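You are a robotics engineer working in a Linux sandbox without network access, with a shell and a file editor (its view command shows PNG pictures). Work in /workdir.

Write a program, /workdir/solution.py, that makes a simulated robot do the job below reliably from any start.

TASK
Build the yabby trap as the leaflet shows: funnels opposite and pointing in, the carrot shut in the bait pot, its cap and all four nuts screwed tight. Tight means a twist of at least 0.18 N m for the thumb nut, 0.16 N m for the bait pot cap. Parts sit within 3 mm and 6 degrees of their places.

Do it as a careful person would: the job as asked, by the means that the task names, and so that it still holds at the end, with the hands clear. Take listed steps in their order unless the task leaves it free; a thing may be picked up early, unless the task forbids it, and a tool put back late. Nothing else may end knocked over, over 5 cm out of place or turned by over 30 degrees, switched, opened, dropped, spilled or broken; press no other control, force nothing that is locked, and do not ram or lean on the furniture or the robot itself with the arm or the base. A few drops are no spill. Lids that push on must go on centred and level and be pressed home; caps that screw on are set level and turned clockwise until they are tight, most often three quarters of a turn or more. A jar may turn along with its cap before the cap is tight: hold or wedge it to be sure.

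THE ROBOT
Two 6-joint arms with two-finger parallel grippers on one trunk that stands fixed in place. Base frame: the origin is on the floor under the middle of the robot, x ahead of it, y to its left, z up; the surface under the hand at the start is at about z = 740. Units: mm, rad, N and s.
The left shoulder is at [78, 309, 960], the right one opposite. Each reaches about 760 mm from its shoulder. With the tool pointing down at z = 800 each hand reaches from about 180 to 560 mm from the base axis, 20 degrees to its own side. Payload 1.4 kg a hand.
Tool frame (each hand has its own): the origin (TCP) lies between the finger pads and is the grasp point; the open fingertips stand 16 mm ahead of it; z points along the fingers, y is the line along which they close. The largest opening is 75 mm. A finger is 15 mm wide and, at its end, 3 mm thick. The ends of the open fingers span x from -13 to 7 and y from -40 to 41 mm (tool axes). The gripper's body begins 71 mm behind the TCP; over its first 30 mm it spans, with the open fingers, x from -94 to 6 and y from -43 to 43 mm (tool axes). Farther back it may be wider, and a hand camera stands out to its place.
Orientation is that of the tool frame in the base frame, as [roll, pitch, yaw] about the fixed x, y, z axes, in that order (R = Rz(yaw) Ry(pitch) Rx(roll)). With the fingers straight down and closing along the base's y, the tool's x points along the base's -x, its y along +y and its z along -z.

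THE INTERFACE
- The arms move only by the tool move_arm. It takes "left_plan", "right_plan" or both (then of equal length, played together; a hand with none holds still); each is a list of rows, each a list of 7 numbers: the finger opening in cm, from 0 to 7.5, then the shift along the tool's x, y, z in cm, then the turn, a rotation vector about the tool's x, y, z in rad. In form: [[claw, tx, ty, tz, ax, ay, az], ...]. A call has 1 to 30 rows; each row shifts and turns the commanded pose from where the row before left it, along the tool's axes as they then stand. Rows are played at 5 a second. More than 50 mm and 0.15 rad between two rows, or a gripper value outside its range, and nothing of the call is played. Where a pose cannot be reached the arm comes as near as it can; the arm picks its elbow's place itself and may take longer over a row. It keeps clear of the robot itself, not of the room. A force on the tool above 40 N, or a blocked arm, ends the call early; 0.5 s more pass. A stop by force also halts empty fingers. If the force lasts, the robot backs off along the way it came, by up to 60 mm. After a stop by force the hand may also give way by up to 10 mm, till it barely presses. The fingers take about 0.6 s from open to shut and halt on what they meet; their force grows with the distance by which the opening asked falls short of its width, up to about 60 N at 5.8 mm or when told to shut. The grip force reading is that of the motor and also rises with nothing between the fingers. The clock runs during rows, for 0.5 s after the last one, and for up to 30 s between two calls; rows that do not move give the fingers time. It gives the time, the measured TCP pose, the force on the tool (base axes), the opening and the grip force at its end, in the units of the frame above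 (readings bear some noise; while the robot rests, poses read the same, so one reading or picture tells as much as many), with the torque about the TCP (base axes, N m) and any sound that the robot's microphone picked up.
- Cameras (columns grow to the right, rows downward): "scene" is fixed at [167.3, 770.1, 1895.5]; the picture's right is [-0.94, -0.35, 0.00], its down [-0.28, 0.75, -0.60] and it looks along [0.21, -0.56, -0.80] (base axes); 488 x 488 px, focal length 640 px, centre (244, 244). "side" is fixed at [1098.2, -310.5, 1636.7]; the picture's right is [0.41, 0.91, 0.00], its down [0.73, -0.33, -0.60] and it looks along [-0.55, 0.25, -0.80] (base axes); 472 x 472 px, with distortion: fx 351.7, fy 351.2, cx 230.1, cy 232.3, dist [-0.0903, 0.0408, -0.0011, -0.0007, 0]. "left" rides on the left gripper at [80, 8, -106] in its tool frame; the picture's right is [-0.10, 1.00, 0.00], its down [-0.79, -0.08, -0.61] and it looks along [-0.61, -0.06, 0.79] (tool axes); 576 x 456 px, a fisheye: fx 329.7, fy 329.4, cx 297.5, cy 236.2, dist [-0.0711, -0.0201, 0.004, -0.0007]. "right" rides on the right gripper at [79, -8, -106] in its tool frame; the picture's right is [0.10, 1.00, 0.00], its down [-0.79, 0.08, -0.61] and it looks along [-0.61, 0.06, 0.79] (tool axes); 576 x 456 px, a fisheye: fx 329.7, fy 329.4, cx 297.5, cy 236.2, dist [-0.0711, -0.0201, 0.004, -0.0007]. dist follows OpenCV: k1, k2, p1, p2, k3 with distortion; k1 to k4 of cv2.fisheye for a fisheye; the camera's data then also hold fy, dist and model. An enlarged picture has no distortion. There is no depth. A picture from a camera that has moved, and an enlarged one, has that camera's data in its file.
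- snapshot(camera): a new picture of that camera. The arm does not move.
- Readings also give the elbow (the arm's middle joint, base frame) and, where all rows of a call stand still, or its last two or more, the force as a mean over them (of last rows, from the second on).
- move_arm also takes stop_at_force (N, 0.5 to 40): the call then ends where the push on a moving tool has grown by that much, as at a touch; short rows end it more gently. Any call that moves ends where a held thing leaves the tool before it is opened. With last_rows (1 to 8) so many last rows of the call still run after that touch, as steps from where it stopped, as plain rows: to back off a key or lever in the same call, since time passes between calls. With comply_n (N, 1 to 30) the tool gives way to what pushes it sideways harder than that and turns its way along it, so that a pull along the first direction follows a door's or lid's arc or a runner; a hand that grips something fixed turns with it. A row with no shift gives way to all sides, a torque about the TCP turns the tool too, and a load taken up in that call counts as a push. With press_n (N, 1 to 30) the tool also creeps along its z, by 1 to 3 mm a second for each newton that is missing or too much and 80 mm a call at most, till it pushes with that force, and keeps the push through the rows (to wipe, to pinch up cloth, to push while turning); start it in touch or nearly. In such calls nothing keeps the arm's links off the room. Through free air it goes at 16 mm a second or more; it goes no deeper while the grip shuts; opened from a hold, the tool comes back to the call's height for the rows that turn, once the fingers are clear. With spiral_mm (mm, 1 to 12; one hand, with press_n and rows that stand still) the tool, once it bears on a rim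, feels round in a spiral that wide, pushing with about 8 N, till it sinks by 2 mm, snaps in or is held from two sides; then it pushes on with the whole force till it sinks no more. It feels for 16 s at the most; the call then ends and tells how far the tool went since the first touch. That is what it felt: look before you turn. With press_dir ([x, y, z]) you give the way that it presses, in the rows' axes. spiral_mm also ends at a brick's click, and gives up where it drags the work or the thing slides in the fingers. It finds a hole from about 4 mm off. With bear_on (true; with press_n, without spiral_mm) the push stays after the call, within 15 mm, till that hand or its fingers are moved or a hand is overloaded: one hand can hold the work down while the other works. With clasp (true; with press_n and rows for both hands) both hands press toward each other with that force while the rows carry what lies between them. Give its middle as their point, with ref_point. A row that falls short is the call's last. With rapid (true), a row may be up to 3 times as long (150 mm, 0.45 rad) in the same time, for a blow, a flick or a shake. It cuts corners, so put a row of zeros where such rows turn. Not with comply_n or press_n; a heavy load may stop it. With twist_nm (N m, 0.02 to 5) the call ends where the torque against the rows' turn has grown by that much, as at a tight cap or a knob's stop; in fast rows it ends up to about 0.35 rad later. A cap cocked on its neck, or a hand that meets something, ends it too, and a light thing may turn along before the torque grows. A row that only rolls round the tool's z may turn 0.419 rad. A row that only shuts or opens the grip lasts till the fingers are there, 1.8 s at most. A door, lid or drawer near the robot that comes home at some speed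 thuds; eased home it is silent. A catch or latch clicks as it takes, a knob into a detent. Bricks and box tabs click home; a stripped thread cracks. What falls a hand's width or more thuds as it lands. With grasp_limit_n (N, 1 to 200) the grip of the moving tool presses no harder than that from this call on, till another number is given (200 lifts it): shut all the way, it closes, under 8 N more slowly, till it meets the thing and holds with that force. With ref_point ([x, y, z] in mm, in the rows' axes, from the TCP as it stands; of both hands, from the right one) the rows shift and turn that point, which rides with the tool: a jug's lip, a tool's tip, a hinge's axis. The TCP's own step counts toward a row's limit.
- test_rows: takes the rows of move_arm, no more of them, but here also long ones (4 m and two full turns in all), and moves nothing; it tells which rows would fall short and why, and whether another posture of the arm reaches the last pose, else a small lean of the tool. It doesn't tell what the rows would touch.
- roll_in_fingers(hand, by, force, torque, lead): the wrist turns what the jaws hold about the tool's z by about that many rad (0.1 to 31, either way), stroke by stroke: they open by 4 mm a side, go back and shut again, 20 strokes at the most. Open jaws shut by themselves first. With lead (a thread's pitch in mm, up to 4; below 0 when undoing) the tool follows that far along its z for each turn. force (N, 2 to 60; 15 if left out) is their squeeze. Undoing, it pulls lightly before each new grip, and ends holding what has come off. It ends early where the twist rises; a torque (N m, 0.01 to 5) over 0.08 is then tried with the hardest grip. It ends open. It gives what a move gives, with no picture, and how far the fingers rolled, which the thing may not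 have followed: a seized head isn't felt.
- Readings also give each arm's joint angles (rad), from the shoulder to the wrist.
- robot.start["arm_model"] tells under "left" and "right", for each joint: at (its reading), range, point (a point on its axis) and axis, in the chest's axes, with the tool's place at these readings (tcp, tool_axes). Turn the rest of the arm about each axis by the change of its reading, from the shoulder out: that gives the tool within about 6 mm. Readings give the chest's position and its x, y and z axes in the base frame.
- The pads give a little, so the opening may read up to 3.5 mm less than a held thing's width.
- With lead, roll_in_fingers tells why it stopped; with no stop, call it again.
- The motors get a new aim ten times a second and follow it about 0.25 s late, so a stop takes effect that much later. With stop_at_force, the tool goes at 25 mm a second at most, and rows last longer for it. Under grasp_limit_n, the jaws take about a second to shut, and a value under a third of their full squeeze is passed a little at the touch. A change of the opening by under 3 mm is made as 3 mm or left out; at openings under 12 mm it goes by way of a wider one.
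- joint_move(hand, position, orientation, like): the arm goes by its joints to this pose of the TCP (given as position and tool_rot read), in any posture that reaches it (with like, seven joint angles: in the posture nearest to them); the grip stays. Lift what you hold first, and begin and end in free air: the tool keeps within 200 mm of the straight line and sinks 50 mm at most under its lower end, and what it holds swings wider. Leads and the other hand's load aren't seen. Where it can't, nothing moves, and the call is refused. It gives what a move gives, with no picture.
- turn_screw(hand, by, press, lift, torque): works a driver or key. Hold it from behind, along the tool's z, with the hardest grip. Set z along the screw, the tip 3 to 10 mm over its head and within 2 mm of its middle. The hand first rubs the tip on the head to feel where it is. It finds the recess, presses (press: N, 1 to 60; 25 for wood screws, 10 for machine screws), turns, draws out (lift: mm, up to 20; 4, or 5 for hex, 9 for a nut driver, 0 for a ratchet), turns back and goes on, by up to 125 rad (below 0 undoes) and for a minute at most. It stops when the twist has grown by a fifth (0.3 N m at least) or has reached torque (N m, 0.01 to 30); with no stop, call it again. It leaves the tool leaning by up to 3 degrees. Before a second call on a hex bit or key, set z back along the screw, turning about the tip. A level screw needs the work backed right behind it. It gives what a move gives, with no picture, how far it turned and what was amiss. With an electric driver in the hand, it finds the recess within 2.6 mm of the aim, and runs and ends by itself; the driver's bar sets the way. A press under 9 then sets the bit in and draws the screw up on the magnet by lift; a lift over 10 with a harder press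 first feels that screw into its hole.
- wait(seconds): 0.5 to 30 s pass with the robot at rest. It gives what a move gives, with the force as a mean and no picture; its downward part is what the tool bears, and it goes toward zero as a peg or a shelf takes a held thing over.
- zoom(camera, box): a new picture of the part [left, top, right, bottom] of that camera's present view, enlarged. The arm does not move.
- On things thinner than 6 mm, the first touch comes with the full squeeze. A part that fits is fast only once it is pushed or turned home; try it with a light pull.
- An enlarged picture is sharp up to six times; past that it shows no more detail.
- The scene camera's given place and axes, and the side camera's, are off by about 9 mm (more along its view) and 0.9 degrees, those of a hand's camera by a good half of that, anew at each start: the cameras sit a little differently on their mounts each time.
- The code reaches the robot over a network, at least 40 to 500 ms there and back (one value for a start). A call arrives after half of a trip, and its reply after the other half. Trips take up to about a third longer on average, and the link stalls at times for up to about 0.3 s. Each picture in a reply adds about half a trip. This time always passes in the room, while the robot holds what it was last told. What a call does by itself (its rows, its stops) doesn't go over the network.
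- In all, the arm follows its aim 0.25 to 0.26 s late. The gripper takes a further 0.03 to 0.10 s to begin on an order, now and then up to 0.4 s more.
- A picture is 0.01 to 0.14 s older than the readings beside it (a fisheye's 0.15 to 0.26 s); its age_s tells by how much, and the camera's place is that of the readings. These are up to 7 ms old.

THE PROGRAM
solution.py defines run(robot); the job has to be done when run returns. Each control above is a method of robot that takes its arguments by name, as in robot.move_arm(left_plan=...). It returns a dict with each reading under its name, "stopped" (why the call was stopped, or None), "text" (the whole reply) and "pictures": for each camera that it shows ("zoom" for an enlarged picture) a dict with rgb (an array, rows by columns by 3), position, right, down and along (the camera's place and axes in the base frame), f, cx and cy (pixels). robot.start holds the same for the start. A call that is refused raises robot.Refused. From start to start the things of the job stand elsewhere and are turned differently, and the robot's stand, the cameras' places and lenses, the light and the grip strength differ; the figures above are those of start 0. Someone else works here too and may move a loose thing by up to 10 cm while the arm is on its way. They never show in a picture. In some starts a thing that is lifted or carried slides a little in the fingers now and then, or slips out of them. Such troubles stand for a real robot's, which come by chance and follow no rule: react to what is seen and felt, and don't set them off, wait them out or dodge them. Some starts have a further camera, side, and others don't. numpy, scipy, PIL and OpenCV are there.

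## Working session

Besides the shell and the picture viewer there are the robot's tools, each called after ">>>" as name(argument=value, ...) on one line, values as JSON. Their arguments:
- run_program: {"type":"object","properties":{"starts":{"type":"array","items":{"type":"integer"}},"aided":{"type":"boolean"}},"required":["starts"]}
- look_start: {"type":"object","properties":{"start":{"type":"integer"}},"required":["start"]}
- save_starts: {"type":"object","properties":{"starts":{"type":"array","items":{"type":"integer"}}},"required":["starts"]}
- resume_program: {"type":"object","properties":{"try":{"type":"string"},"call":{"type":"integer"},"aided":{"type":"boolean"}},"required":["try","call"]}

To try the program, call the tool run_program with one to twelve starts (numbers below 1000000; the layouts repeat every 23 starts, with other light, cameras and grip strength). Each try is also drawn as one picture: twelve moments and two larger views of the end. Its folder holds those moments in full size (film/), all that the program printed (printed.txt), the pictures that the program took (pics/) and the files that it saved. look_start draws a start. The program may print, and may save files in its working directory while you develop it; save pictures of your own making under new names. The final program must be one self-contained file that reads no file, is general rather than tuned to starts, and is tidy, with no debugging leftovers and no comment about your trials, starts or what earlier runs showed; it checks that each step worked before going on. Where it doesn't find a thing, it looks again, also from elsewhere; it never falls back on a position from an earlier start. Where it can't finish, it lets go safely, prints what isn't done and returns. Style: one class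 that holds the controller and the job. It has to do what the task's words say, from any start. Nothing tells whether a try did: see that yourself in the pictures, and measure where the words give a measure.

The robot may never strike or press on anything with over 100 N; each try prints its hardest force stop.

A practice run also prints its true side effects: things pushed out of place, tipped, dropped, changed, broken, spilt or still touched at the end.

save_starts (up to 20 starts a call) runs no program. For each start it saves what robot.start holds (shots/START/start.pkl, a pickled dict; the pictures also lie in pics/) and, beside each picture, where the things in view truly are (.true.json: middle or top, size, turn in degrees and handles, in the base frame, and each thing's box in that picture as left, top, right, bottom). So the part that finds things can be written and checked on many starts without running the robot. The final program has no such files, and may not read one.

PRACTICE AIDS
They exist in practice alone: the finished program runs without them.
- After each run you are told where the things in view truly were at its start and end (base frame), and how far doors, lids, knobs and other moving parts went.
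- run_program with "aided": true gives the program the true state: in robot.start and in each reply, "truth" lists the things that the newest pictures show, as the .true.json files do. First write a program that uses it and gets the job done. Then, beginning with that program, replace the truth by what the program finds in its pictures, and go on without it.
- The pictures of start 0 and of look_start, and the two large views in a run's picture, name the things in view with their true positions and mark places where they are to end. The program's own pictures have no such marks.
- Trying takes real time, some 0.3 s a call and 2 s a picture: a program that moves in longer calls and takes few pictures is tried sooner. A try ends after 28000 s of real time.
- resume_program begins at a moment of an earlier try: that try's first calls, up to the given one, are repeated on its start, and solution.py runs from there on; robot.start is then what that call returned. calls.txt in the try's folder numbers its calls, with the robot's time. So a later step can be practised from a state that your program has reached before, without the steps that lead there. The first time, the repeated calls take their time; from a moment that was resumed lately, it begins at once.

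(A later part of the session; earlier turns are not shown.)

```bash
cd /workdir; cat src/b_vision.py; cat src/d_handle.py; cat tools/dev.py; cat tools/build.sh
```

```text
# ------------------------------------------------------------------ pictures

def camera_pose(picture):
    pose = shift(*picture["position"])
    left, _, right = np.linalg.svd(np.array([picture["right"], picture["down"], picture["along"]]).T)
    pose[:3, :3] = left @ right
    return pose


def project(picture, points):
    """Pixels (column, row) of points given in the camera's axes."""
    aside = length(points[..., :2]) + 1e-9
    angle = np.arctan2(aside, points[..., 2])
    terms = picture.get("dist")
    if picture.get("model") == "fisheye":
        angle = np.minimum(angle, 1.5)
        radius = angle * np.polyval([*terms[::-1], 1], angle ** 2)
    else:
        radius = np.tan(np.minimum(angle, 1.45))
        if terms is not None:
            square = np.minimum(radius ** 2, 1.2)
            radius = radius * (1 + terms[0] * square + terms[1] * square ** 2)
    focal = [picture["f"], picture.get("fy", picture["f"])]
    return points[..., :2] * (radius / aside)[..., None] * focal + [picture["cx"] - 0.5, picture["cy"] - 0.5]


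def in_picture(picture, points, border=3):
    rows, columns = picture["rgb"].shape[:2]
    pixels = project(picture, points)
    inside = (pixels > border).all(-1) & (pixels < [columns - 1 - border, rows - 1 - border]).all(-1)
    return inside & (points[..., 2] > 0.48 * length(points))


def ramp(values, low, high):
    return np.clip((values - low) / (high - low), 0, 1)


def likeness(rgb, colour):
    """From 0 to 1, how much each pixel has the colour."""
    red, green, blue = np.moveaxis(rgb.astype(np.float32) + 6, -1, 0)
    if colour == "green":
        return ramp((green - red) / (green + red), -0.04, 0.22)
    if colour == "orange":
        return ramp((red - green) / (red + green), 0.08, 0.32)
    if colour == "brass":
        return ramp((green - blue) / (green + blue), 0.14, 0.42)
    return ramp(-np.maximum(np.maximum(red, green), blue), -170, -70)


def features(picture, colour):
    """The channels in which a part's edges are sought."""
    cache = picture.setdefault("features", {})
    if colour not in cache:
        rgb = picture["rgb"].astype(np.float32)
        if colour:
            cache[colour] = (likeness(rgb, colour) * 100)[..., None]
        else:
            red, green, blue = np.moveaxis(rgb, -1, 0)
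            cache[colour] = np.dstack([rgb.mean(2), red - blue, green - (red + blue) / 2])
    return cache[colour]


def edge_points(picture, model, pose, scenery, spacing=7.0):
    """Points on the edges of a part (own axes) that show at this pose (camera axes).

    Returned with the edges' directions and a direction that leads out of the part.
    """
    eye = inverse(pose)[:3, 3]
    start, end, first, second, crease = np.moveaxis(model.edges, 1, 0)
    sight = eye - (start + end) / 2
    lit_first, lit_second = (first * sight).sum(1) > 0, (second * sight).sum(1) > 0
    shown = (lit_first != lit_second) | (lit_first & (crease[:, 0] > 0))
    start, end, outward = start[shown], end[shown], (first + second)[shown]
    span = length(np.diff(project(picture, carry(pose, np.stack([start, end], 1))), axis=1))[:, 0]
    total = np.r_[0, np.cumsum(np.minimum(span, 2500) / spacing)]
    marks = np.arange(0.5, total[-1], 1.0)
    edge = np.searchsorted(total, marks) - 1
    part = (marks - total[edge]) / np.diff(total)[edge]
    along = (end - start)[edge]
    points = start[edge] + along * part[:, None]
    keep = in_picture(picture, carry(pose, points), 5)
    solids = scenery.solids + [(pose @ solid, half) for solid, half in model.solids]
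    keep[keep] = ~hidden(carry(pose, points[keep]), solids, scenery.balls)
    return points[keep], (along / length(along)[:, None])[keep], outward[edge][keep]


def edge_pixels(picture, pose, sample):
    """For edge points: pixels, outward normals, rates by a twist of the part, and pixels per mm."""
    points, along, outward = sample
    pixels = project(picture, carry(pose, points))
    by_point = np.stack([project(picture, carry(pose, points + step)) - pixels for step in np.eye(3) * 0.01], -1) * 100
    tangent = np.einsum("nij,nj->ni", by_point, along)
    normals = tangent[:, ::-1] * [1, -1] / (length(tangent)[:, None] + 1e-9)
    normals *= np.where(np.einsum("ni,nij,nj->n", normals, by_point, outward) < 0, -1, 1)[:, None]
    rates = np.concatenate([np.cross(points[:, None], by_point), by_point], -1)
    return pixels, normals, rates, length(np.einsum("ni,nij->nj", normals, by_point))


def edge_strength(change):
    """From the change of the channels along an outward normal (last axis)."""
    return np.maximum(-change[..., 0], 0) if change.shape[-1] == 1 else length(change)


def nearest_edges(channels, pixels, normals, reach):
    """How far along its normal each point has a likely edge, and that edge's clearness."""
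    steps = np.arange(-reach - 2, reach + 3)
    grid = (pixels[:, None, None] + steps[:, None, None] * normals[:, None, None]
            + np.arange(-2, 3)[:, None] * (normals[:, ::-1] * [1, -1])[:, None, None]).astype(np.float32)
    grid = grid.reshape(len(pixels), -1, 2)
    values = cv2.remap(channels, grid[..., 0], grid[..., 1], cv2.INTER_LINEAR, borderMode=cv2.BORDER_REPLICATE)
    values = values.reshape(len(pixels), len(steps), 5, -1).mean(2)
    strength = edge_strength(values[:, 2:] - values[:, :-2]) / 2
    before, middle, after = strength[:, :-2], strength[:, 1:-1], strength[:, 2:]
    merit = ((middle >= before) & (middle > after) & (middle > 2.5)) * np.minimum(middle, 25) ** 0.7
    merit = merit * np.exp(-2 * (steps[2:-2] / reach) ** 2)
    best = np.arange(len(pixels)), merit.argmax(1)
    bend = np.minimum(before[best] - 2 * middle[best] + after[best], -1e-6)
    offset = best[1] - reach + np.clip((before[best] - after[best]) / bend / 2, -0.5, 0.5)
    return offset, (merit[best] > 0) * np.minimum(middle[best] / 10, 1)


def likely_twists(channels, pixels, normals, rates, spread, count):
    """Searches the spread of a part's pose; gives the best twists and the search's grain in pixels."""
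    root = np.linalg.cholesky(spread)
    across = np.einsum("ni,nij->nj", normals, rates) @ root
    sizes = np.linalg.svd(across, compute_uv=False) / math.sqrt(len(pixels))
    grain = 1.5
    while np.prod(np.maximum(1, 3 * sizes / grain)) > 5000:
        grain *= 1.2
    if sizes[0] < 1.0:
        return [np.zeros(6)], grain
    small = cv2.GaussianBlur(channels, (0, 0), max(0.3 * grain, 0.7))
    small = cv2.resize(small, None, fx=1.4 / grain, fy=1.4 / grain, interpolation=cv2.INTER_AREA)
    small = small.reshape(small.shape[:2] + (-1,))
    down, right = np.gradient(small, axis=(0, 1))
    angles = np.arange(16) * PI / 8
    maps = []
    for angle in angles:
        facing = edge_strength(right * math.cos(angle) + down * math.sin(angle))
        sideways = length(down * math.cos(angle) - right * math.sin(angle))
        clear = np.maximum(facing - sideways, 0)
        maps.append(np.pad(cv2.GaussianBlur(clear / (clear + 8), (0, 0), 0.8), 1))
    maps = np.array(maps)
    chosen = np.arange(len(pixels))[::len(pixels) // 120 + 1]
    bins = np.round(np.arctan2(normals[chosen, 1], normals[chosen, 0]) * 8 / PI).astype(int) % 16
    moves = (rates[chosen] @ root * 1.4 / grain).reshape(-1, 6).T.astype(np.float32)
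    origin = ((pixels[chosen] + 0.5) * 1.4 / grain + 1).astype(np.float32)

    def merit(draws):
        cells = (origin + (draws.astype(np.float32) @ moves).reshape(len(draws), -1, 2)).astype(np.int32)
        found = maps[bins, cells[..., 1].clip(0, maps.shape[1] - 1), cells[..., 0].clip(0, maps.shape[2] - 1)]
        return found.mean(1) * np.exp(-0.008 * (draws ** 2).sum(1))

    axes = np.linalg.svd(across, full_matrices=False)[2]
    random = np.random.default_rng(0)
    widths = 1.4 * (sizes > 0.3 * grain)
    draws = random.normal(size=(int(np.prod(np.maximum(1, 3 * sizes / grain)) * 4) + 200, 6)) * widths @ axes
    scores, best = merit(draws), []
    while len(best) < count and scores.max() > 0.6 * (best[0][1] if best else 0):
        top = draws[scores.argmax()]
        near = top + random.normal(size=(150, 6)) * np.minimum(widths, 0.5 * grain / (sizes + 1e-9)) @ axes
        near = np.vstack([top, near])
        best.append((near[merit(near).argmax()], scores.max()))
        scores[length((draws - top) @ axes.T * sizes) < 2.5 * grain] = -1
    return [root @ draw for draw, _ in best], grain


def refine(picture, model, expected, spread, pose, scenery, grain):
    """Draws a pose onto the picture's edges."""
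    channels, prior = features(picture, model.colour), np.linalg.inv(spread)
    reaches = [int(reach) for reach in grain * 2.5 * 0.62 ** np.arange(8) if reach > 4] + [4, 3, 3]
    for round_, reach in enumerate(reaches):
        if round_ in (0, len(reaches) - 3):
            sample = edge_points(picture, model, pose, scenery)
            if len(sample[0]) < 8:
                return None
        pixels, normals, rates, scale = edge_pixels(picture, pose, sample)
        offset, clearness = nearest_edges(channels, pixels, normals, reach)
        across = np.einsum("ni,nij->nj", normals, rates)
        noise = np.hypot(max(0.18 * reach, 0.5), 0.12 * scale)
        away, step = twist(inverse(expected) @ pose), np.zeros(6)
        for soft in (3.0, 1.5, 1.5):
            miss = (offset - across @ step) / noise
            weight = clearness / noise ** 2 / (1 + (miss / soft) ** 2) ** 2 * min(1, (60 / len(miss)) ** 0.5)
            information = across.T @ (weight[:, None] * across)
            step = np.linalg.solve(information + prior, across.T @ (weight * offset) - prior @ away)
        seen = pose @ motion(np.linalg.solve(information + prior * 1e-3, across.T @ (weight * offset)
                                             + prior @ step * 1e-3))
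        pose = pose @ motion(step)
    agrees = clearness * np.exp(-((offset - across @ step) / noise) ** 2 / 4)
    away = twist(inverse(expected) @ pose)
    return SimpleNamespace(pose=pose, seen=seen, information=information, match=agrees.mean(), points=len(agrees),
                           surprise=math.sqrt(away @ prior @ away), pixels=pixels, agrees=agrees)


def fit_edges(picture, model, expected, spread, scenery):
    """The pose (camera axes) near the expected one at which a part's edges best match the picture."""
    sample = edge_points(picture, model, expected, scenery)
    if len(sample[0]) < 8:
        return None
    pixels, normals, rates, _ = edge_pixels(picture, expected, sample)
    twists, grain = likely_twists(features(picture, model.colour), pixels, normals, rates, spread, 4)
    fits = [refine(picture, model, expected, spread, expected @ motion(guess), scenery, grain) for guess in twists]
    return max(filter(None, fits), default=None,
               key=lambda fit: fit.match * min(1, fit.points / len(pixels)) ** 0.5 - 0.006 * fit.surprise ** 2)

    # -------------------------------------------------------------- handling parts

    def rest(self, hand):
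        return self.travel(hand, shift(255, 390 * SIDE[hand], 1010) @ spin(1, -0.15) @ DOWN)

    def make_way(self, hand, tools):
        """Sends the other arm to rest if it stands near the hand's coming poses."""
        other = OTHER[hand]
        coming = self.balls(hand, self.reach(hand, np.array(tools))[0], rough_hand_balls(hand, 75))
        if room_to_balls(self.balls(other, self.true_joints(other), rough_hand_balls(other, 75)), coming).min() < 50:
            self.rest(other)

    def go(self, hand, goal, *then):
        """Travels to a pose, with the other arm out of the way."""
        self.make_way(hand, [goal, *then])
        if not (self.travel(hand, goal) or self.rest(OTHER[hand]) and self.travel(hand, goal)):
            raise Setback(f"the {hand} arm found no way")

    def ease(self, hand, tools):
        """How comfortable the worst of a series of tool poses (first axis) is; negative if out of reach."""
        return np.minimum(self.reach(hand, tools)[1].min(0), 0.45)

    def stages(self, part, tool):
        """The tool's poses for taking a part or setting it down: near it, on it and lifted."""
        return np.array([tool @ shift(z=-BACK_OFF), tool, shift(z=part.hold.lift) @ tool])

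    def choose_grasp(self, part, goals, rise, hands=SIDE, grasps=None):
        """The best hand, grasp and goal pose for taking a part to one of some goals, or None."""
        grasps, costs = grasps or part.hold.grasps
        taking = self.pose(part) @ grasps
        placing = np.array(goals)[:, None] @ grasps
        options = []
        for hand in hands:
            at_part = self.ease(hand, self.stages(part, taking))
            at_goal = self.ease(hand, np.array([placing, shift(z=rise) @ placing]))
            cost = costs + 0.05 / (at_part + 0.03) + 0.1 / (at_goal + 0.03)
            cost += 0.1 * np.abs(self.reach(hand, placing)[0][..., 5]) + 0.1 * np.abs(self.reach(hand, taking)[0][..., 5])
            good = (at_part > 0.03) & (at_goal > 0.06)
            options += [(cost[goal, grasp], hand, goal, grasp) for goal, grasp in np.argwhere(good)]
        rooms = {hand: self.room_check(hand, [part], part.hold.opening, alone=True) for hand in hands}
        known, best = {}, (np.inf, None)
        for cost, hand, goal, grasp in sorted(options)[:400]:
            if cost > best[0]:
                break
            if (hand, grasp) not in known:
                tools = np.vstack([self.stages(part, taking[grasp]), [taking[grasp] @ shift(z=-BACK_OFF / 2)]])
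                known[hand, grasp] = rooms[hand](self.reach(hand, tools)[0]).min()
            if known[hand, grasp] > 1:
                tools = np.array([placing[goal, grasp], shift(z=rise) @ placing[goal, grasp]])
                room = min(known[hand, grasp], rooms[hand](self.reach(hand, tools)[0]).min())
                if room > 1 and cost + 2 / room < best[0]:
                    best = cost + 2 / room, SimpleNamespace(hand=hand, grasp=grasps[grasp], goal=goals[goal])
        return best[1]

    def settle(self, hand, goal, within=1.2, tries=2):
        """Slides to a pose until the pads stand there."""
        for _ in range(tries):
            self.slide(hand, goal)
            if length(carry(self.tool(hand), PAD) - carry(goal, PAD))[0] < within:
                break

    def pick(self, part, hand, grasp):
        arm, hold = self.arms[hand], part.hold
        arm.claw = hold.opening
        self.go(hand, *self.stages(part, self.pose(part) @ grasp))
        if not self.measure(self.close_up(hand, self.outline(part)), part):
            raise Setback(f"the {part.kind} is not where it was")
        self.settle(hand, self.pose(part) @ grasp, 1.5)
        self.grip(hand, 0.0, grasp_limit_n=hold.squeeze)
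        if abs(arm.gap - hold.width) > 4:
            raise Setback(f"the fingers missed the {part.kind}")
        off = twist(inverse(self.tool(hand)) @ self.pose(part) @ grasp) * [0, 1, 0, 1, 0, 1]
        local = motion(off) @ inverse(grasp)
        self.rebase(part, arm.tool, local, [0.012, 0.025, 0.012, 1.5, 0.5, 1.5], inverse(local) @ shift(*PAD[0]))
        arm.load = part
        self.slide(hand, shift(z=hold.lift) @ self.tool(hand))

    def let_go(self, hand, parent, local, sigmas):
        arm = self.arms[hand]
        part, arm.load = arm.load, None
        self.grip(hand, part.hold.opening, grasp_limit_n=200)
        self.rebase(part, parent, local, sigmas)
        self.slide(hand, self.tool(hand) @ shift(z=-BACK_OFF), step=18, rest=0)

    def nudge(self, hand, change, hold_still=1, press=0.0):
        """Turns joints by small angles; the others' aims go to the middle of their friction."""
        arm = self.arms[hand]
        aim = arm.joints + change + np.sign(change) * FRICTION_LAG + self.holding(hand, arm.joints) + press
        return self.play(hand, [aim] * (1 + hold_still))

    def point_motion(self, hand, points):
        """How points in the room move with the hand's joints (points, 3, 6)."""
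        twists = adjoint(self.stand(hand)) @ joint_twists(hand, links(hand, self.true_joints(hand)))
        return point_rates(twists, points)

    def misses(self, part, goal):
        """Where the part's leading points are, and how far from their places at the goal."""
        points = carry(self.pose(part), part.hold.leading)
        return points, carry(goal, part.hold.leading) - points

    def trim(self, hand, goal, within):
        """With the wrist alone, brings the leading points to where the shoulder will lower them onto the goal."""
        part = self.arms[hand].load
        for attempt in range(5):
            points, miss = self.misses(part, goal)
            rates = self.point_motion(hand, points)
            sinking = rates[:, :, 1].mean(0)
            miss = (miss - sinking * miss[:, 2].mean() / sinking[2])[:, :2]
            if length(miss).max() < within or attempt == 4:
                break
            wrist = rates[:, :2, 3:].reshape(-1, 3)
            change = np.r_[0, 0, 0, np.linalg.solve(wrist.T @ wrist + np.diag([300, 300, 900]), wrist.T @ miss.ravel())]
            self.nudge(hand, change * (np.abs(change) > 0.0012), 0)
        return miss
"""development wrapper: logging, overlays, truth"""
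import sys,os,pickle,time,copy
import trap
from trap import *
np.set_printoptions(precision=2,suppress=True,linewidth=200)
KIND={'yabby trap base':'base','corner post':'post','mesh wall':'mesh wall','funnel wall':'funnel wall','carrot chunk':'carrot','top rim':'rim','thumb nut':'nut','bait pot cap':'cap'}
def overlay(picture,fit,s=1):
    im=np.ascontiguousarray(picture['rgb']).copy()
    if s!=1: im=cv2.resize(im,None,fx=s,fy=s,interpolation=cv2.INTER_CUBIC)
    if fit is not None:
        for u,a in zip(fit.pixels,fit.agrees):
            cv2.circle(im,(int((u[0]+.5)*s*8-4),int((u[1]+.5)*s*8-4)),10,(0,255,0) if a>.4 else (255,0,255),-1,cv2.LINE_AA,3)
    return im
_fit=trap.fit_edges
LAST={}
def logged_fit(picture,model,expected,spread,scenery):
    t=time.time(); fit=_fit(picture,model,expected,spread,scenery); LAST.update(fit=fit,expected=expected,spread=spread,scenery=scenery,t=time.time()-t); return fit
trap.fit_edges=logged_fit
class Dev(TrapBuilder):
    nfit=0; ncall=0; quiet=False; dump=True
    def __init__(s,robot):
        s.moves=[]; super().__init__(robot)
    def call(s,control,**k):
        s.ncall+=1; r=super().call(control,**k)
        if r: print('  STOPPED',control,r)
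        return r
    def picture(s,camera,box=None):
        s.ncall+=1; p=super().picture(camera,box); p['n']=s.ncall; return p
    def play(s,hand,aims,**o):
        a=s.arms[hand]; q0=a.joints.copy(); c0=a.aim.copy(); r=super().play(hand,aims,**o)
        s.moves.append(dict(n=s.ncall,hand=hand,q0=q0,c0=c0,aims=np.array(aims),c=a.aim.copy(),q=a.joints.copy(),load=a.load.kind if a.load else None,F=s.reply[hand+'_force'],T=s.reply[hand+'_ft_torque'],t=s.reply['time']))
        return r
    def measure(s,picture,body,least=0.45,**k):
        r=super().measure(picture,body,least,**k); fit=LAST['fit']; s.nfit+=1
        txt='none' if fit is None else 'match %.2f n %d surprise %.1f move %s'%(fit.match,fit.points,fit.surprise,twist(inverse(LAST['expected'])@fit.pose)*[57.3,57.3,57.3,1,1,1])
        if not s.quiet: print('  fit %d pic %s %s %s %s %s (%.2fs)'%(s.nfit,picture.get('n'),picture['camera'],body.kind,'OK' if r else 'REJECTED',txt,LAST['t']))
        if s.dump:
            os.makedirs('fits',exist_ok=True)
            pic={k:v for k,v in picture.items() if k not in('features','rgb')}; pic['jpg']=cv2.imencode('.png',np.ascontiguousarray(picture['rgb']))[1] if s.dump==2 else cv2.imencode('.jpg',np.ascontiguousarray(picture['rgb']),[1,95,cv2.IMWRITE_JPEG_SAMPLING_FACTOR,cv2.IMWRITE_JPEG_SAMPLING_FACTOR_444])[1]
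            h=picture['camera']
            pickle.dump(dict(pic=pic,kind=body.kind,camera=s.pose(s.cameras[h]),world=s.pose(body),ok=bool(r),q=s.arms[h].joints if h in SIDE else None,way=s.arms[h].way if h in SIDE else None,mount=s.cameras[h].local,**LAST),open('fits/%d.pkl'%s.nfit,'wb'))
        return r
    def follow(s,hand,path,*a,**k):
        r=super().follow(hand,path,*a,**k); e=s.true_joints(hand)-np.array(path)[-1]
        if not s.quiet: print('  follow #%d'%s.ncall,hand,len(path),'miss',e*1000,'way',s.arms[hand].way,'tip',(links(hand,s.true_joints(hand))[6]-links(hand,np.array(path)[-1])[6])[:3,3])
        return r
    def truth(s,part):
        """true minus believed centre"""
        r=s.robot.snapshot(camera='side'); s.ncall+=1; c=carry(s.pose(part),[(part.shape.edges[:,:2].reshape(-1,3).min(0)+part.shape.edges[:,:2].reshape(-1,3).max(0))/2])[0]
        t=min((t for t in r['truth'] if KIND.get(t['name'])==part.kind),key=lambda t:length(c-t['centre']),default=None)
        if t: print('  TRUTH',part.kind,t['centre'],'yaw',t['yaw'],'tilt',t['tilt'],t['foot_top_z'],'minus belief',t['centre']-c,'belief yaw %.1f tilt %.1f'%(np.degrees(heading(s.pose(part))),np.degrees(np.arccos(s.pose(part)[2,2]))))
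    def from_truth(s,truth,sig=6):
        for t in truth:
            k=KIND.get(t['name'])
            if k is None: continue
            c=t['centre']; yaw=np.radians(t['yaw'])
            if 'wall' in k:
                M=shift(c[0],c[1],748)@spin(2,yaw)@shift(0,-9 if k[0]=='f' else 0); s.add(k,None,M,[.03,.004,.02,sig,sig,1])
            else: s.add(k,None,on_table(c[0],c[1],yaw),[1e-4,1e-4,.05 if k in('base','post','rim') else 1e-4,sig,sig,.05])
    def of(s,kind): return [p for p in s.parts if p.kind==kind]
    def show(s,h,tag=''):
        a=s.arms[h]; r=s.reply
        print(tag,'#%d'%s.ncall,h,'t',r['time'],'tcp',s.tool(h)[:3,3],'aim-q',(a.aim-a.joints)*1000,'F',r[h+'_force'],'T',r[h+'_ft_torque'],'gap',r[h+'_finger_gap'],r[h+'_grip_force'])
    def state(s):
        for h,a in s.arms.items(): print(h,'root',twist(shift(-60,-300*SIDE[h],-960)@s.pose(a.root))*[1e3,1e3,1e3,1,1,1],'off',a.errors[0]*1000,'flex',a.errors[2]*1000,'back',a.errors[3]*1000,'sag',a.sag*1000,'tool',twist(a.tool.local)*[1e3,1e3,1e3,1,1,1],'mount',twist(inverse(a.mount)@s.cameras[h].local)*[1e3,1e3,1e3,1,1,1])
    def save(s,name='state'):
        d={k:v for k,v in s.__dict__.items() if k not in('robot',)}; d['reply']={k:v for k,v in s.reply.items() if k!='pictures'}
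        pickle.dump(d,open(name+'.pkl','wb')); print('SAVED',name,'at call',s.ncall)
    @classmethod
    def load(cls,robot,path):
        s=cls.__new__(cls); s.__dict__.update(pickle.load(open(path,'rb'))); s.robot=robot
        for b in s.bodies: b.shape=SHAPES.get(b.kind); b.hold=HOLDS.get(b.kind)
        return s
def load_fit(run,n):
    d=pickle.load(open(f'{run}/fits/{n}.pkl','rb')); d['pic']['rgb']=cv2.imdecode(d['pic']['jpg'],1); return d
#!/bin/bash
cd /workdir/src; cat [a-z]_*.py > /workdir/tools/trap.tmp && mv /workdir/tools/trap.tmp /workdir/tools/trap.py
```

```bash
cd /workdir; cat src/c_core.py
```

```text
# ------------------------------------------------------------------ the job

class Setback(Exception):
    """A step did not work."""


class TrapBuilder:
    """The controller of the two arms, what it believes about the room, and the job."""

    def __init__(self, robot):
        self.robot = robot
        self.reply = robot.start
        self.random = np.random.default_rng(1)
        self.covariance = np.zeros((0, 0))
        self.bodies, self.arms, self.cameras, self.parts = [], {}, {}, []
        pictures = robot.start["pictures"]
        trunk = self.add("frame", None, shift(60, 0, 960), [0.02, 0.025, 1e-4, 2, 2, 2])
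        for hand, side in SIDE.items():
            joints = self.read_joints(hand)
            arm = SimpleNamespace(joints=joints, aim=joints.copy(), in_step=False, claw=75.0, gap=75.0, load=None,
                                  way=np.zeros(6), sag=np.zeros(6), errors=JOINT_ERRORS.copy(),
                                  index=self.extend(JOINT_SPREADS.ravel()),
                                  mount=inverse(links(hand, joints)[6]) @ camera_pose(pictures[hand]))
            arm.root = self.add("frame", trunk, shift(0, 300 * side), [0.006, 0.006, 1e-4, 2.5, 2.5, 2])
            arm.tool = self.add("fingers", hand, np.eye(4), [0.002] * 3 + [1.0, 1.0, 1.5])
            self.arms[hand] = arm
            self.cameras[hand] = self.add("camera", arm.tool, arm.mount, [0.007] * 3 + [3.2, 3.2, 5.6])
        for name in set(pictures) - set(SIDE):
            self.cameras[name] = self.add("camera", None, camera_pose(pictures[name]), [0.012] * 3 + [7, 7, 14])

    # -------------------------------------------------------------- what is believed

    def extend(self, sigmas):
        """Adds states to the filter and gives their indices."""
        size = len(self.covariance)
        self.covariance = np.pad(self.covariance, (0, len(sigmas)))
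        self.covariance[size:, size:] = np.diag(np.square(sigmas))
        return slice(size, size + len(sigmas))

    def add(self, kind, parent, local, sigmas):
        """A new body; its parent is another body, a hand's name or, for the room, None."""
        body = SimpleNamespace(kind=kind, parent=parent, local=local, index=self.extend(sigmas),
                               shape=SHAPES.get(kind), hold=HOLDS.get(kind), done=False)
        self.bodies.append(body)
        if kind not in ("camera", "fingers", "frame"):
            self.parts.append(body)
        return body

    def rebase(self, body, parent, local, sigmas, about=np.eye(4)):
        """Believes a body anew; the sigmas hold in the axes given as a pose in the body."""
        body.parent, body.local = parent, local
        self.covariance[body.index, :] = self.covariance[:, body.index] = 0
        self.loosen(body, sigmas, about)

    def loosen(self, body, sigmas, about=np.eye(4)):
        root = adjoint(about) * sigmas
        self.covariance[body.index, body.index] += root @ root.T

    def error_terms(self, hand, joints, way):
        """What each row of JOINT_ERRORS is multiplied by (last two axes)."""
        torque = own_weight(hand, links(hand, joints))
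        return np.stack(np.broadcast_arrays(1.0, 1.0, torque, way, np.tanh(torque / 0.05)), -2)

    def joint_errors(self, hand, joints, way):
        """True minus read joint angles."""
        return (self.error_terms(hand, joints, way) * self.arms[hand].errors).sum(-2)

    def true_joints(self, hand):
        arm = self.arms[hand]
        return arm.joints + self.joint_errors(hand, arm.joints, arm.way)

    def stand(self, hand):
        """Takes poses from an arm's own reckoning into the room."""
        return self.pose(self.arms[hand].root) @ shift(-60, -300 * SIDE[hand], -960)

    def pose(self, body):
        if body is None:
            return np.eye(4)
        if isinstance(body, str):
            return self.stand(body) @ links(body, self.true_joints(body))[6]
        return self.pose(body.parent) @ body.local

    def tool(self, hand):
        return self.pose(self.arms[hand].tool)

    def rates(self, body):
        """The twist of a body (room's axes) for a change of each state."""
        if body is None:
            return np.zeros((6, len(self.covariance)))
        if isinstance(body, str):
            arm = self.arms[body]
            rates = self.rates(arm.root)
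            twists = adjoint(self.stand(body)) @ joint_twists(body, links(body, self.true_joints(body)))
            rates[:, arm.index] = np.hstack([twists * term for term in self.error_terms(body, arm.joints, arm.way)])
            return rates
        rates = self.rates(body.parent)
        rates[:, body.index] += adjoint(self.pose(body))
        return rates

    def relation(self, observer, body):
        """A body's pose from an observer, and its twist (own axes) for a change of each state."""
        pose = self.pose(body)
        return inverse(self.pose(observer)) @ pose, adjoint(inverse(pose)) @ (self.rates(body) - self.rates(observer))

    def correct(self, change):
        for arm in self.arms.values():
            arm.errors = arm.errors + change[arm.index].reshape(-1, 6)
        for body in self.bodies:
            body.local = body.local @ motion(change[body.index])

    def learn(self, observer, body, seen, information):
        """An iterated Kalman update by a measured pose of a body from an observer."""
        floor = np.diag([0.0015 ** 2] * 3 + [0.12 ** 2] * 3)
        information = np.linalg.solve(np.eye(6) + information @ floor, information)
        total = np.zeros(len(self.covariance))
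        for _ in range(3):
            pose, rates = self.relation(observer, body)
            shared = self.covariance @ rates.T
            gain = shared @ np.linalg.solve(np.eye(6) + information @ rates @ shared, information)
            change = gain @ (twist(inverse(pose) @ seen) + rates @ total) - total
            self.correct(change)
            total += change
        self.covariance -= gain @ shared.T
        self.covariance = (self.covariance + self.covariance.T) / 2

    def solids(self, leave_out=()):
        """The solids of the robot's shelf and of all parts."""
        solids = list(SHELF)
        for part in self.parts:
            if not any(part is other for other in leave_out):
                pose = self.pose(part)
                solids += [(pose @ solid, half) for solid, half in part.shape.solids]
        return solids

    def balls(self, hand, joints, tool_balls):
        return carry_balls(self.stand(hand), arm_balls(hand, joints, tool_balls))

    # -------------------------------------------------------------- seeing

    def picture(self, camera, box=None):
        if box is None:
            picture = self.robot.snapshot(camera=camera)["pictures"][camera]
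        else:
            picture = self.robot.zoom(camera=camera, box=[float(edge) for edge in box])["pictures"]["zoom"]
        if camera in SIDE:
            self.note_joints(camera, solve(camera, camera_pose(picture) @ inverse(self.arms[camera].mount))[0])
        return dict(picture, camera=camera)

    def close_up(self, camera, points, border=10.0):
        """A picture that is enlarged to points in the room, with a border in mm."""
        lens = self.robot.start["pictures"][camera]
        points = carry(inverse(self.pose(self.cameras[camera])), points)
        size = np.array(lens["rgb"].shape[1::-1])
        pixels = project(lens, points).clip(0, size)
        scale = lens["f"] / length(points).min()
        side = max(np.ptp(pixels, axis=0).max() + 2 * border * scale, size[0] * scale / 5, size[0] / 6)
        if side > 0.8 * size.min():
            return self.picture(camera)
        corner = ((pixels.min(0) + pixels.max(0) - side) / 2).clip(0, size - side)
        return self.picture(camera, np.r_[corner, corner + side])

    def scenery(self, camera, body):
        """What may hide a body from a camera, in that camera's axes."""
        to_camera = inverse(self.pose(self.cameras[camera]))
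        if body.kind == "fingers":
            return SimpleNamespace(solids=[], balls=np.zeros((0, 4)))
        balls = []
        for hand, arm in self.arms.items():
            in_tool = carry_balls(arm.tool.local, hand_balls(hand, arm.gap))
            if hand == camera:
                balls.append(carry_balls(self.pose(hand), in_tool[:-len(CAMERA)]) + [0, 0, 0, 0.5])
            else:
                balls.append(self.balls(hand, self.true_joints(hand), in_tool) + [0, 0, 0, 2])
        return SimpleNamespace(solids=[(to_camera @ pose, half) for pose, half in self.solids([body])],
                               balls=carry_balls(to_camera, np.vstack(balls)))

    def measure(self, picture, body, least=0.45):
        """Fits a body to a picture and, where it matches, learns from that."""
        camera = self.cameras[picture["camera"]]
        expected, rates = self.relation(camera, body)
        spread = rates @ self.covariance @ rates.T + np.diag([1e-4 ** 2] * 3 + [0.02 ** 2] * 3)
        fit = fit_edges(picture, body.shape, expected, spread, self.scenery(picture["camera"], body))
        if fit is None or fit.match < least or fit.surprise > 6:
            return None
        self.learn(camera, body, fit.seen, fit.information)
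        return fit

    def outline(self, body):
        return carry(self.pose(body), body.shape.edges[:, :2].reshape(-1, 3))

    # -------------------------------------------------------------- moving

    def read_joints(self, hand):
        roll, pitch, yaw = self.reply[hand + "_tool_rot"]
        read = shift(*self.reply[hand + "_position"]) @ spin(2, yaw) @ spin(1, pitch) @ spin(0, roll)
        return solve(hand, read)[0]

    def note_joints(self, hand, joints):
        """Takes a new reading; the farther the joints have turned, the less is known of their play."""
        arm = self.arms[hand]
        travel = np.maximum(np.abs(joints - arm.joints) - 0.001, 0)
        arm.way = np.clip(arm.way + np.sign(joints - arm.joints) * travel / 0.002, -1, 1)
        kept = np.exp(-travel.sum() / 2 - np.minimum(travel, 0.01) * 20)
        play = np.arange(arm.index.start + 6, arm.index.start + 12)
        arm.errors[1] *= kept
        self.covariance[play, :] *= kept[:, None]
        self.covariance[:, play] *= kept
        self.covariance[play, play] += (1 - kept ** 2) * PLAY ** 2
        arm.joints = joints

    def call(self, control, **arguments):
        self.reply = getattr(self.robot, control)(**arguments)
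        for hand, arm in self.arms.items():
            self.note_joints(hand, self.read_joints(hand))
            arm.gap = self.reply[hand + "_finger_gap"]
        return self.reply["stopped"]

    def play(self, hand, aims, **options):
        """Commands a series of joint angles, one a row; gives the reason if it was stopped."""
        arm = self.arms[hand]
        aims = np.clip(aims, LOWEST - [0, 0, 0.1, 0, 0, 0], HIGHEST)
        fine = [arm.aim]
        for aim in aims:
            step = twist(inverse(links(hand, fine[-1])[6]) @ links(hand, aim)[6])
            count = int(max(length(step[:3]) / 0.13, length(step[3:]) / 44)) + 1
            fine += list(np.linspace(fine[-1], aim, count + 1)[1:])
        poses = links(hand, fine)[6]
        steps = [twist(step) for step in inverse(poses[:-1]) @ poses[1:]]
        rows = [[float(value) for value in (arm.claw / 10, *step[3:] / 10, *step[:3])] for step in steps]
        for first in range(0, len(rows), 30):
            stopped = self.call("move_arm", **{hand + "_plan": rows[first:first + 30]}, **options)
            arm.aim = fine[min(first + 30, len(rows))]
            if stopped:
                arm.aim, arm.in_step = arm.joints.copy(), False
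                return stopped
        return None

    def get_in_step(self, hand):
        """In free air, gives the arm its aim as a whole pose, so that both sides agree on it again."""
        arm = self.arms[hand]
        if not arm.in_step:
            aim = links(hand, arm.aim)[6]
            angles = [math.atan2(aim[2, 1], aim[2, 2]), -math.asin(aim[2, 0]), heading(aim)]
            try:
                arm.in_step = not self.call("joint_move", hand=hand, position=aim[:3, 3].tolist(), orientation=angles)
            except self.robot.Refused:
                arm.in_step = False

    def giving(self, hand, joints, force, point):
        """How far the joints give way when a point of the tool presses with a force."""
        frames = links(hand, joints)
        rates = point_rates(joint_twists(hand, frames), carry(frames[6], [point])[..., 0, :])
        return np.asarray(force, float) @ rates / STIFFNESS

    def holding(self, hand, joints):
        """How far the aim has to lie ahead of joints that stand still with their load."""
        arm = self.arms[hand]
        if arm.load is None:
            return arm.sag
        centre = carry(arm.load.local, [arm.load.shape.balls[:, :3].mean(0)])[0]
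        return arm.sag + self.giving(hand, joints, (0, 0, arm.load.shape.weight), centre)

    def follow(self, hand, path, rest=1, free=True, **options):
        """Follows true joint angles, commanding ahead by the joints' friction and by the load."""
        arm, path = self.arms[hand], np.array(path)
        ways, way, turned = [], np.zeros(6), self.true_joints(hand)
        for joints in path:
            moving = np.abs(joints - turned) > 0.002
            way, turned = np.where(moving, np.sign(joints - turned), way), np.where(moving, joints, turned)
            ways.append(way)
        ways = np.array(ways)
        path = path - self.joint_errors(hand, path, np.where(ways == 0, arm.way, ways))
        aims = path + ways * FRICTION_LAG + self.holding(hand, path)
        last_turn = np.array([np.r_[0, np.flatnonzero(column != column[-1])][-1] for column in ways.T])
        far = np.abs(path[-1] - np.vstack([arm.joints, path[1:]])[last_turn, range(6)]) > 0.02
        stopped = self.play(hand, np.vstack([aims] + [aims[-1]] * rest), **options)
        if not stopped:
            arm.way = np.where(far, way, arm.way)
            if free:
                arm.sag = arm.sag + 0.3 * far * np.clip(path[-1] - arm.joints, -0.03, 0.03)
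        return stopped

    def reach(self, hand, tool):
        """True joint angles for tool pose(s), and their distance from the limits."""
        return solve(hand, inverse(self.stand(hand)) @ tool @ inverse(self.arms[hand].tool.local))

    def slide(self, hand, goal, step=12.0, **options):
        """Moves the tool on a straight line."""
        start = self.tool(hand)
        way = twist(inverse(start) @ goal)
        steps = int(max(length(way[3:]) / step, length(way[:3]) * 200 / step)) + 1
        return self.follow(hand, self.reach(hand, between(start, goal, steps))[0], **options)

    def grip(self, hand, claw, rows=2, **options):
        self.arms[hand].claw = claw
        return self.play(hand, [self.arms[hand].aim] * rows, **options)

    def room_check(self, hand, leave_out=(), gap=None, loaded=True, alone=False):
        """A function that gives the room round the arm and its load for joint angles."""
        arm, other = self.arms[hand], OTHER[hand]
        gap = arm.gap if gap is None else gap
        load = np.zeros((0, 4))
        if arm.load is not None and loaded:
            load = carry_balls(arm.load.local, arm.load.shape.balls)
        fine = carry_balls(arm.tool.local, np.vstack([hand_balls(hand, gap), load]))
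        rough = np.vstack([rough_hand_balls(hand, gap), load[::4]])
        solids = self.solids([*leave_out, arm.load])
        neighbour = self.balls(other, self.true_joints(other), rough_hand_balls(other, self.arms[other].gap))

        def room(joints):
            own = self.balls(hand, joints, fine)
            least = np.minimum(room_between(solids, own), (own[..., 2] - own[..., 3]).min(-1) - TABLE)
            return least if alone else np.minimum(least, room_to_balls(neighbour, self.balls(hand, joints, rough)))
        return room

    def route(self, hand, goal):
        """Corners of a free way in joint space (a lazily checked road map), or None."""
        room, ends = self.room_check(hand), np.array([self.true_joints(hand), goal])
        at_ends = room(ends)

        def free(start, end, wanted):
            points = np.linspace(start, end, int(length((end - start) * LEVERS) / 16) + 3)
            needed = (at_ends - 1 + 0.12 * length((points[:, None] - ends) * LEVERS)).min(1)
            return (room(points) >= np.minimum(needed, wanted)).all()

        for wanted in (28, 20, 12):
            if free(*ends, wanted):
                return ends
            nodes = ends[0] + (ends[1] - ends[0]) * self.random.uniform(-0.1, 1.1, (80, 1))
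            scatter = self.random.normal([0, -0.25, 0, 0, 0, 0], [0.2, 0.25, 0.3, 0.35, 0.25, 0.3], (80, 6))
            nodes = (nodes + scatter * self.random.uniform(0.3, 1.2, (80, 1))).clip(LOWEST + 0.1, HIGHEST - 0.05)
            nodes = np.vstack([ends, nodes[room(nodes) > wanted]])
            cost, checked = length((nodes[:, None] - nodes) * LEVERS) + 40, set()
            for _ in range(70):
                before, way = dijkstra(cost, indices=1, return_predecessors=True)[1], [0]
                while way[-1] > 1 or len(way) == 1:
                    way.append(before[way[-1]])
                if way[-1] < 0:
                    break
                for edge in set(zip(way, way[1:])) - checked:
                    if not free(*nodes[list(edge)], wanted):
                        cost[edge] = cost[edge[::-1]] = 0
                        break
                    checked.add(edge)
                else:
                    return nodes[way]
        return None

    def travel(self, hand, goal):
        """Moves the tool to a pose by a free way; tells whether it got there."""
        self.get_in_step(hand)
        joints, margin = self.reach(hand, goal)
        corners = self.route(hand, joints) if margin > 0 else None
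        if corners is None:
            return False
        path = []
        for start, end in zip(corners, corners[1:]):
            tools = links(hand, np.linspace(start, end, 8))[6]
            way = np.sum([length(twist(step).reshape(2, 3)) for step in inverse(tools[:-1]) @ tools[1:]], 0)
            parts = np.linspace(0, 1, int(max(way[0] / 0.1, way[1] / 30)) + 4)[1:]
            path += list(start + (end - start) * (parts - 0.11 * np.sin(2 * PI * parts))[:, None])
        return not self.follow(hand, path)

    def viewpoints(self, hand, target, distances, slopes=(0.5, 0.75, 1.0, 1.25), bearings=np.arange(-2.4, 2.5, 0.3)):
        """Tool poses from which a hand's camera has a point in the clear part of its picture."""
        distance, slope, bearing = (grid.ravel() for grid in np.meshgrid(distances, slopes, bearings))
        sight = spin(2, bearing) @ spin(1, slope)
        eye = shift(*(target - sight[:, :3, 0] * distance[:, None]).T)
        tools = eye @ spin(2, bearing) @ spin(1, slope - PI / 2 + 0.33) @ DOWN @ shift(*-self.arms[hand].mount[:3, 3])
        joints, margin = self.reach(hand, tools)
        good = margin > 0.1
        if good.any():
            good[good] = self.room_check(hand)(joints[good]) > 20
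        return tools[good], joints[good]
```

View /workdir/start0/pics/000_scene.png

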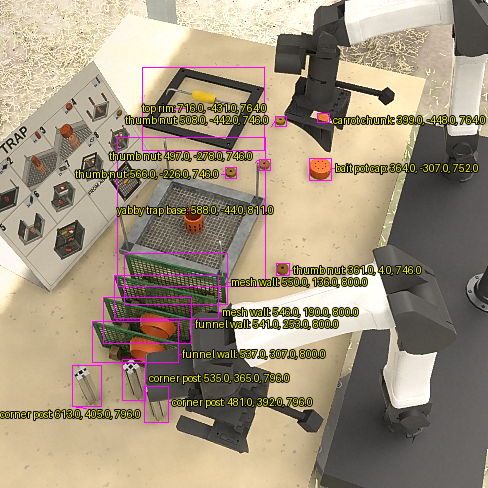

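```bash
cd /workdir; cat solution.py; cat v/layouts.txt | head -80; ls v | head -50; ls shots/19/pics; cat shots/19/pics/000_scene.true.json | head -c 2500
```

```text
import sys; sys.path.insert(0,'/workdir/tools')
from dev import *
def run(robot):
    Dev.dump=2
    s=Dev(robot); s.from_truth(robot.start['truth'],1.5)
    print([p.kind for p in s.parts])
    base=s.of('base')[0]
    for h in SIDE: s.measure(dict(robot.start['pictures'][h],camera=h),s.arms[h].tool)
    home={h:s.tool(h) for h in SIDE}
    def views(h,part,n,dist,target=None,box=None,**k):
        c=s.outline(part).mean(0) if target is None else target
        tools,q=s.viewpoints(h,c,dist,**k); used=[]
        for i in range(n):
            if not len(q): return
            d=np.min([length(tools[:,:3,2]-u[:3,2])+length(tools[:,:3,0]-u[:3,0])*.5 for u in used],0) if used else -length(q-s.true_joints(h))
            j=int(np.argmax(d)); used.append(tools[j]); t=time.time()
            if not s.travel(h,tools[j]): print('no way'); continue
            a=s.arms[h]; print('travel %.1fs'%(time.time()-t),'miss',(a.joints-a.wanted)*1000,'way',a.way)
            p=s.close_up(h,s.outline(part) if box is None else box); s.measure(p,part,0.3)
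            if part is base and i%2==0: s.measure(s.picture(h),s.arms[h].tool)
    for h in SIDE:
        views(h,base,5,(260,330),target=s.pose(base)[:3,3]); s.state(); s.travel(h,home[h])
    views('right',s.of('nut')[1],4,(150,),slopes=(.35,.6,.9,1.2)); views('right',s.of('cap')[0],4,(170,),slopes=(.35,.6,.9,1.2)); views('right',s.of('carrot')[0],4,(170,),slopes=(.3,.6,.9,1.2))
    views('right',s.of('rim')[0],4,(230,300),slopes=(.3,.5,.8,1.0)); s.travel('right',home['right'])
    post=min(s.of('post'),key=lambda p:s.pose(p)[1,3])
    views('left',post,4,(160,200),target=s.pose(post)[:3,3]+[0,0,95])
    views('left',s.of('mesh wall')[0],3,(230,280),slopes=(.4,.6,.9)); 
    for w in s.of('funnel wall'): views('left',w,3,(230,280),slopes=(.4,.6,.9))
    s.state()
    L=[]
    for yaw,tilt,bear in ((0,.5,(1.3,)),(-1.2,.5,(1.5,)),(-1.9,.3,(1.0,))):
        print(s.travel('left',shift(370,130,1030)@spin(2,yaw)@spin(1,-tilt)@DOWN))
        c=carry(s.tool('left'),[[10,0,-90]])[0]
        tools,q=s.viewpoints('right',c,(300,),slopes=(0.0,0.1,.2),bearings=bear); print(len(q))
        if len(q):
            s.travel('right',tools[0]); p=s.picture('right'); L.append(dict(pic=p,cam=s.pose(s.cameras['right']),tool=s.tool('left'),q=s.true_joints('left')))
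            p=s.close_up('right',carry(s.tool('left'),[[110,0,-140],[-100,0,-140],[0,0,20],[0,60,-70],[0,-60,-70]])); L.append(dict(pic=p,cam=s.pose(s.cameras['right']),tool=s.tool('left'),q=s.true_joints('left')))
    pickle.dump(L,open('hand.pkl','wb')); s.save()
--- 0
   yabby trap base [(588, -44, -91)]
   corner post [(363, 331, -104), (613, 405, -123), (481, 392, -119), (535, 365, -114)]
   mesh wall [(550, 136, 4), (546, 190, 4)]
   funnel wall [(541, 253, 4), (537, 307, 4)]
   carrot chunk [(399, -448, 129)]
   top rim [(716, -431, -1)]
   thumb nut [(566, -226, -148), (497, -278, -42), (361, 4, -156), (508, -442, -153)]
   bait pot cap [(364, -307, -96)]
--- 1
   yabby trap base [(571, 102, -82)]
   corner post [(348, 592, -88), (309, 486, -111), (482, 614, -59), (510, 537, -80)]
   mesh wall [(502, 292, 3), (500, 346, 3)]
   funnel wall [(496, 409, 3), (494, 463, 3)]
   carrot chunk [(639, -403, -81)]
   top rim [(585, -207, -81)]
   thumb nut [(310, -175, -104), (558, -501, 53), (329, -18, 48), (318, 119, 136)]
   bait pot cap [(382, -145, -89)]
--- 2
   yabby trap base [(610, 52, -97)]
   corner post [(351, 443, -120), (391, 382, -98), (443, 519, -52), (661, 483, -82)]
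   mesh wall [(556, 237, 4), (552, 291, 4)]
   funnel wall [(548, 354, 4), (544, 407, 4)]
   carrot chunk [(493, -367, 157)]
   top rim [(740, -278, -17)]
   thumb nut [(504, -247, 36), (368, -115, 107), (248, -197, 43), (517, -525, 108)]
   bait pot cap [(365, -267, -46)]
--- 3
   yabby trap base [(423, 211, -93)]
   corner post [(316, 569, -85), (360, 636, -127), (549, 694, -83), (365, 535, -79)]
   mesh wall [(509, 383, -1), (510, 437, -1)]
   funnel wall [(511, 501, -1), (512, 555, -1)]
   carrot chunk [(453, -284, 124)]
   top rim [(725, -97, -15)]
   thumb nut [(320, -119, 15), (652, 108, -66), (314, -5, -105), (506, -56, -143)]
   bait pot cap [(650, -304, 5)]
--- 4
   yabby trap base [(606, -49, -89)]
   corner post [(521, 467, -111), (418, 389, -115), (670, 317, -111), (479, 369, -51)]
   mesh wall [(494, 129, -1), (495, 183, -1)]
   funnel wall [(497, 246, -1), (498, 300, -1)]
   carrot chunk [(533, -380, 58)]
   top rim [(771, -362, -178)]
   thumb nut [(478, -237, -108), (343, -131, -6), (427, -232, 114), (457, -523, 138)]
   bait pot cap [(394, -373, 146)]
--- 5
   yabby trap base [(602, 49, -96)]
   corner post [(605, 546, -99), (452, 489, -122), (675, 458, -99), (665, 374, -88)]
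   mesh wall [(485, 238, 1), (484, 292, 1)]
   funnel wall [(482, 355, 1), (481, 409, 1)]
   carrot chunk [(407, -459, -143)]
   top rim [(632, -261, -99)]
   thumb nut [(354, -55, -68), (275, -283, 133), (328, -266, -25), (420, -136, 14)]
   bait pot cap [(550, -496, 33)]
--- 6
   yabby trap base [(583, 15, -91)]
   corner post [(438, 491, -123), (422, 372, -116), (485, 441, -64), (414, 280, -55)]
   mesh wall [(565, 194, 0), (565, 248, 0)]
   funnel wall [(566, 311, 0), (566, 365, 0)]
   carrot chunk [(538, -314, 155)]
   top rim [(719, -310, -97)]
   thumb nut [(334, -155, -2), (417, -84, 126), (323, -413, 98), (378, -310, 19)]
   bait pot cap [(392, -546, -72)]
--- 7
   yabby trap base [(573, 49, -97)]
   corner post [(593, 548, -85), (398, 469, -81), (463, 466, -130), (528, 506, -104)]
   mesh wall [(519, 238, -4), (523, 292, -4)]
   funnel wall [(527, 355, -4), (531, 409, -4)]
   carrot chunk [(584, -427, 130)]
   top rim [(663, -255, -89)]
   thumb nut [(420, -177, 24), (379, 56, -157), (272, -194, 66), (384, -335, 134)]
   bait pot cap [(468, -329, 106)]
--- 8
   yabby trap base [(570, 112, -91)]
   corner post [(354, 558, -113), (416, 526, -131), (663, 607, -75), (573, 527, -58)]
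   mesh wall [(552, 291, -3), (555, 345, -3)]
   funnel wall [(558, 408, -3), (561, 462, -3)]
   carrot chunk [(435, -298, 106)]
   top rim [(677, -171, -96)]
   thumb nut [(405, -93, -32), (487, -459, 125), (351, -255, 115), (384, -346, -76)]
bun.pkl
cal1.pkl
cal2.pkl
k7.pkl
layouts.txt
m_scene0.png
m_scene1.png
m_side0.png
m_side1.png
z.png
z1.png
000_left.json
000_left.png
000_left.true.json
000_right.json
000_right.png
000_right.true.json
000_scene.json
000_scene.png
000_scene.true.json
000_side.json
000_side.png
000_side.true.json
{"time_s": 0.0, "things": [{"name": "yabby trap base", "centre": [301.0, 7.0, 811.0], "size": [254.0, 254.0, 142.0], "yaw": -177.0, "tilt": 0, "foot_top_z": [740.0, 882.0], "box": [165, 142, 290, 281]}, {"name": "corner post", "centre": [362.0, 451.0, 796.0], "size": [22.0, 22.0, 112.0], "yaw": -102.0, "tilt": 0, "foot_top_z": [740.0, 852.0], "box": [347, 128, 365, 163]}, {"name": "mesh wall", "centre": [556.0, 143.0, 800.0], "size": [210.0, 4.0, 105.0], "yaw": 2.0, "tilt": 2, "foot_top_z": [748.0, 853.0], "box": [296, 203, 370, 281]}, {"name": "corner post", "centre": [420.0, 386.0, 796.0], "size": [22.0, 22.0, 112.0], "yaw": -99.0, "tilt": 0, "foot_top_z": [740.0, 852.0], "box": [347, 149, 365, 186]}, {"name": "mesh wall", "centre": [554.0, 197.0, 800.0], "size": [210.0, 4.0, 105.0], "yaw": 2.0, "tilt": 2, "foot_top_z": [748.0, 853.0], "box": [311, 192, 385, 269]}, {"name": "corner post", "centre": [465.0, 511.0, 796.0], "size": [22.0, 22.0, 112.0], "yaw": -89.0, "tilt": 0, "foot_top_z": [740.0, 852.0], "box": [388, 137, 409, 174]}, {"name": "funnel wall", "centre": [551.0, 260.0, 800.0], "size": [210.0, 22.0, 105.0], "yaw": 2.0, "tilt": 2, "foot_top_z": [747.0, 853.0], "box": [325, 182, 400, 257]}, {"name": "corner post", "centre": [354.0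, 334.0, 796.0], "size": [22.0, 22.0, 112.0], "yaw": -70.0, "tilt": 0, "foot_top_z": [740.0, 852.0], "box": [317, 145, 333, 182]}, {"name": "funnel wall", "centre": [550.0, 314.0, 800.0], "size": [210.0, 22.0, 105.0], "yaw": 2.0, "tilt": 2, "foot_top_z": [747.0, 853.0], "box": [338, 171, 414, 245]}, {"name": "carrot chunk", "centre": [428.0, -336.0, 764.0], "size": [30.0, 30.0, 49.0], "yaw": -105.0, "tilt": 0, "foot_top_z": [740.0, 789.0], "box": [127, 318, 144, 339]}, {"name": "top rim", "centre": [767.0, -253.0, 764.0], "size": [250.0, 250.0, 49.0], "yaw": -5.0, "tilt": 0, "foot_top_z": [740.0, 789.0], "box": [178, 345, 355, 488]}, {"name": "thumb nut", "centre": [344.0, -422.0, 746.0], "size": [26.0, 26.0, 13.0], "yaw": 110.0, "tilt": 0, "foot_top_z": [740.0, 753.0], "box": [78, 322, 91, 334]}, {"name": "thumb nut", "centre": [302.0, -204.0, 746.0], "size": [26.0, 26.0, 13.0], "yaw": 41.0, "tilt": 0, "foot_top_z": [740.0, 753.0], "box": [150, 259, 161, 270]}, {"name": "thumb nut", "centre": [543.0, -369.0, 746.0], "size": [26.0, 26.0, 13.0], "yaw": -108.0, "tilt": 0, "foot_top_z": [740.0, 753.0], "box": [146, 372, 160, 386]}, {"name": "thumb nut", "centre": [521.0, -574.0, 746.0], "size": [26.0, 26.0, 13.0], "yaw": -
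```

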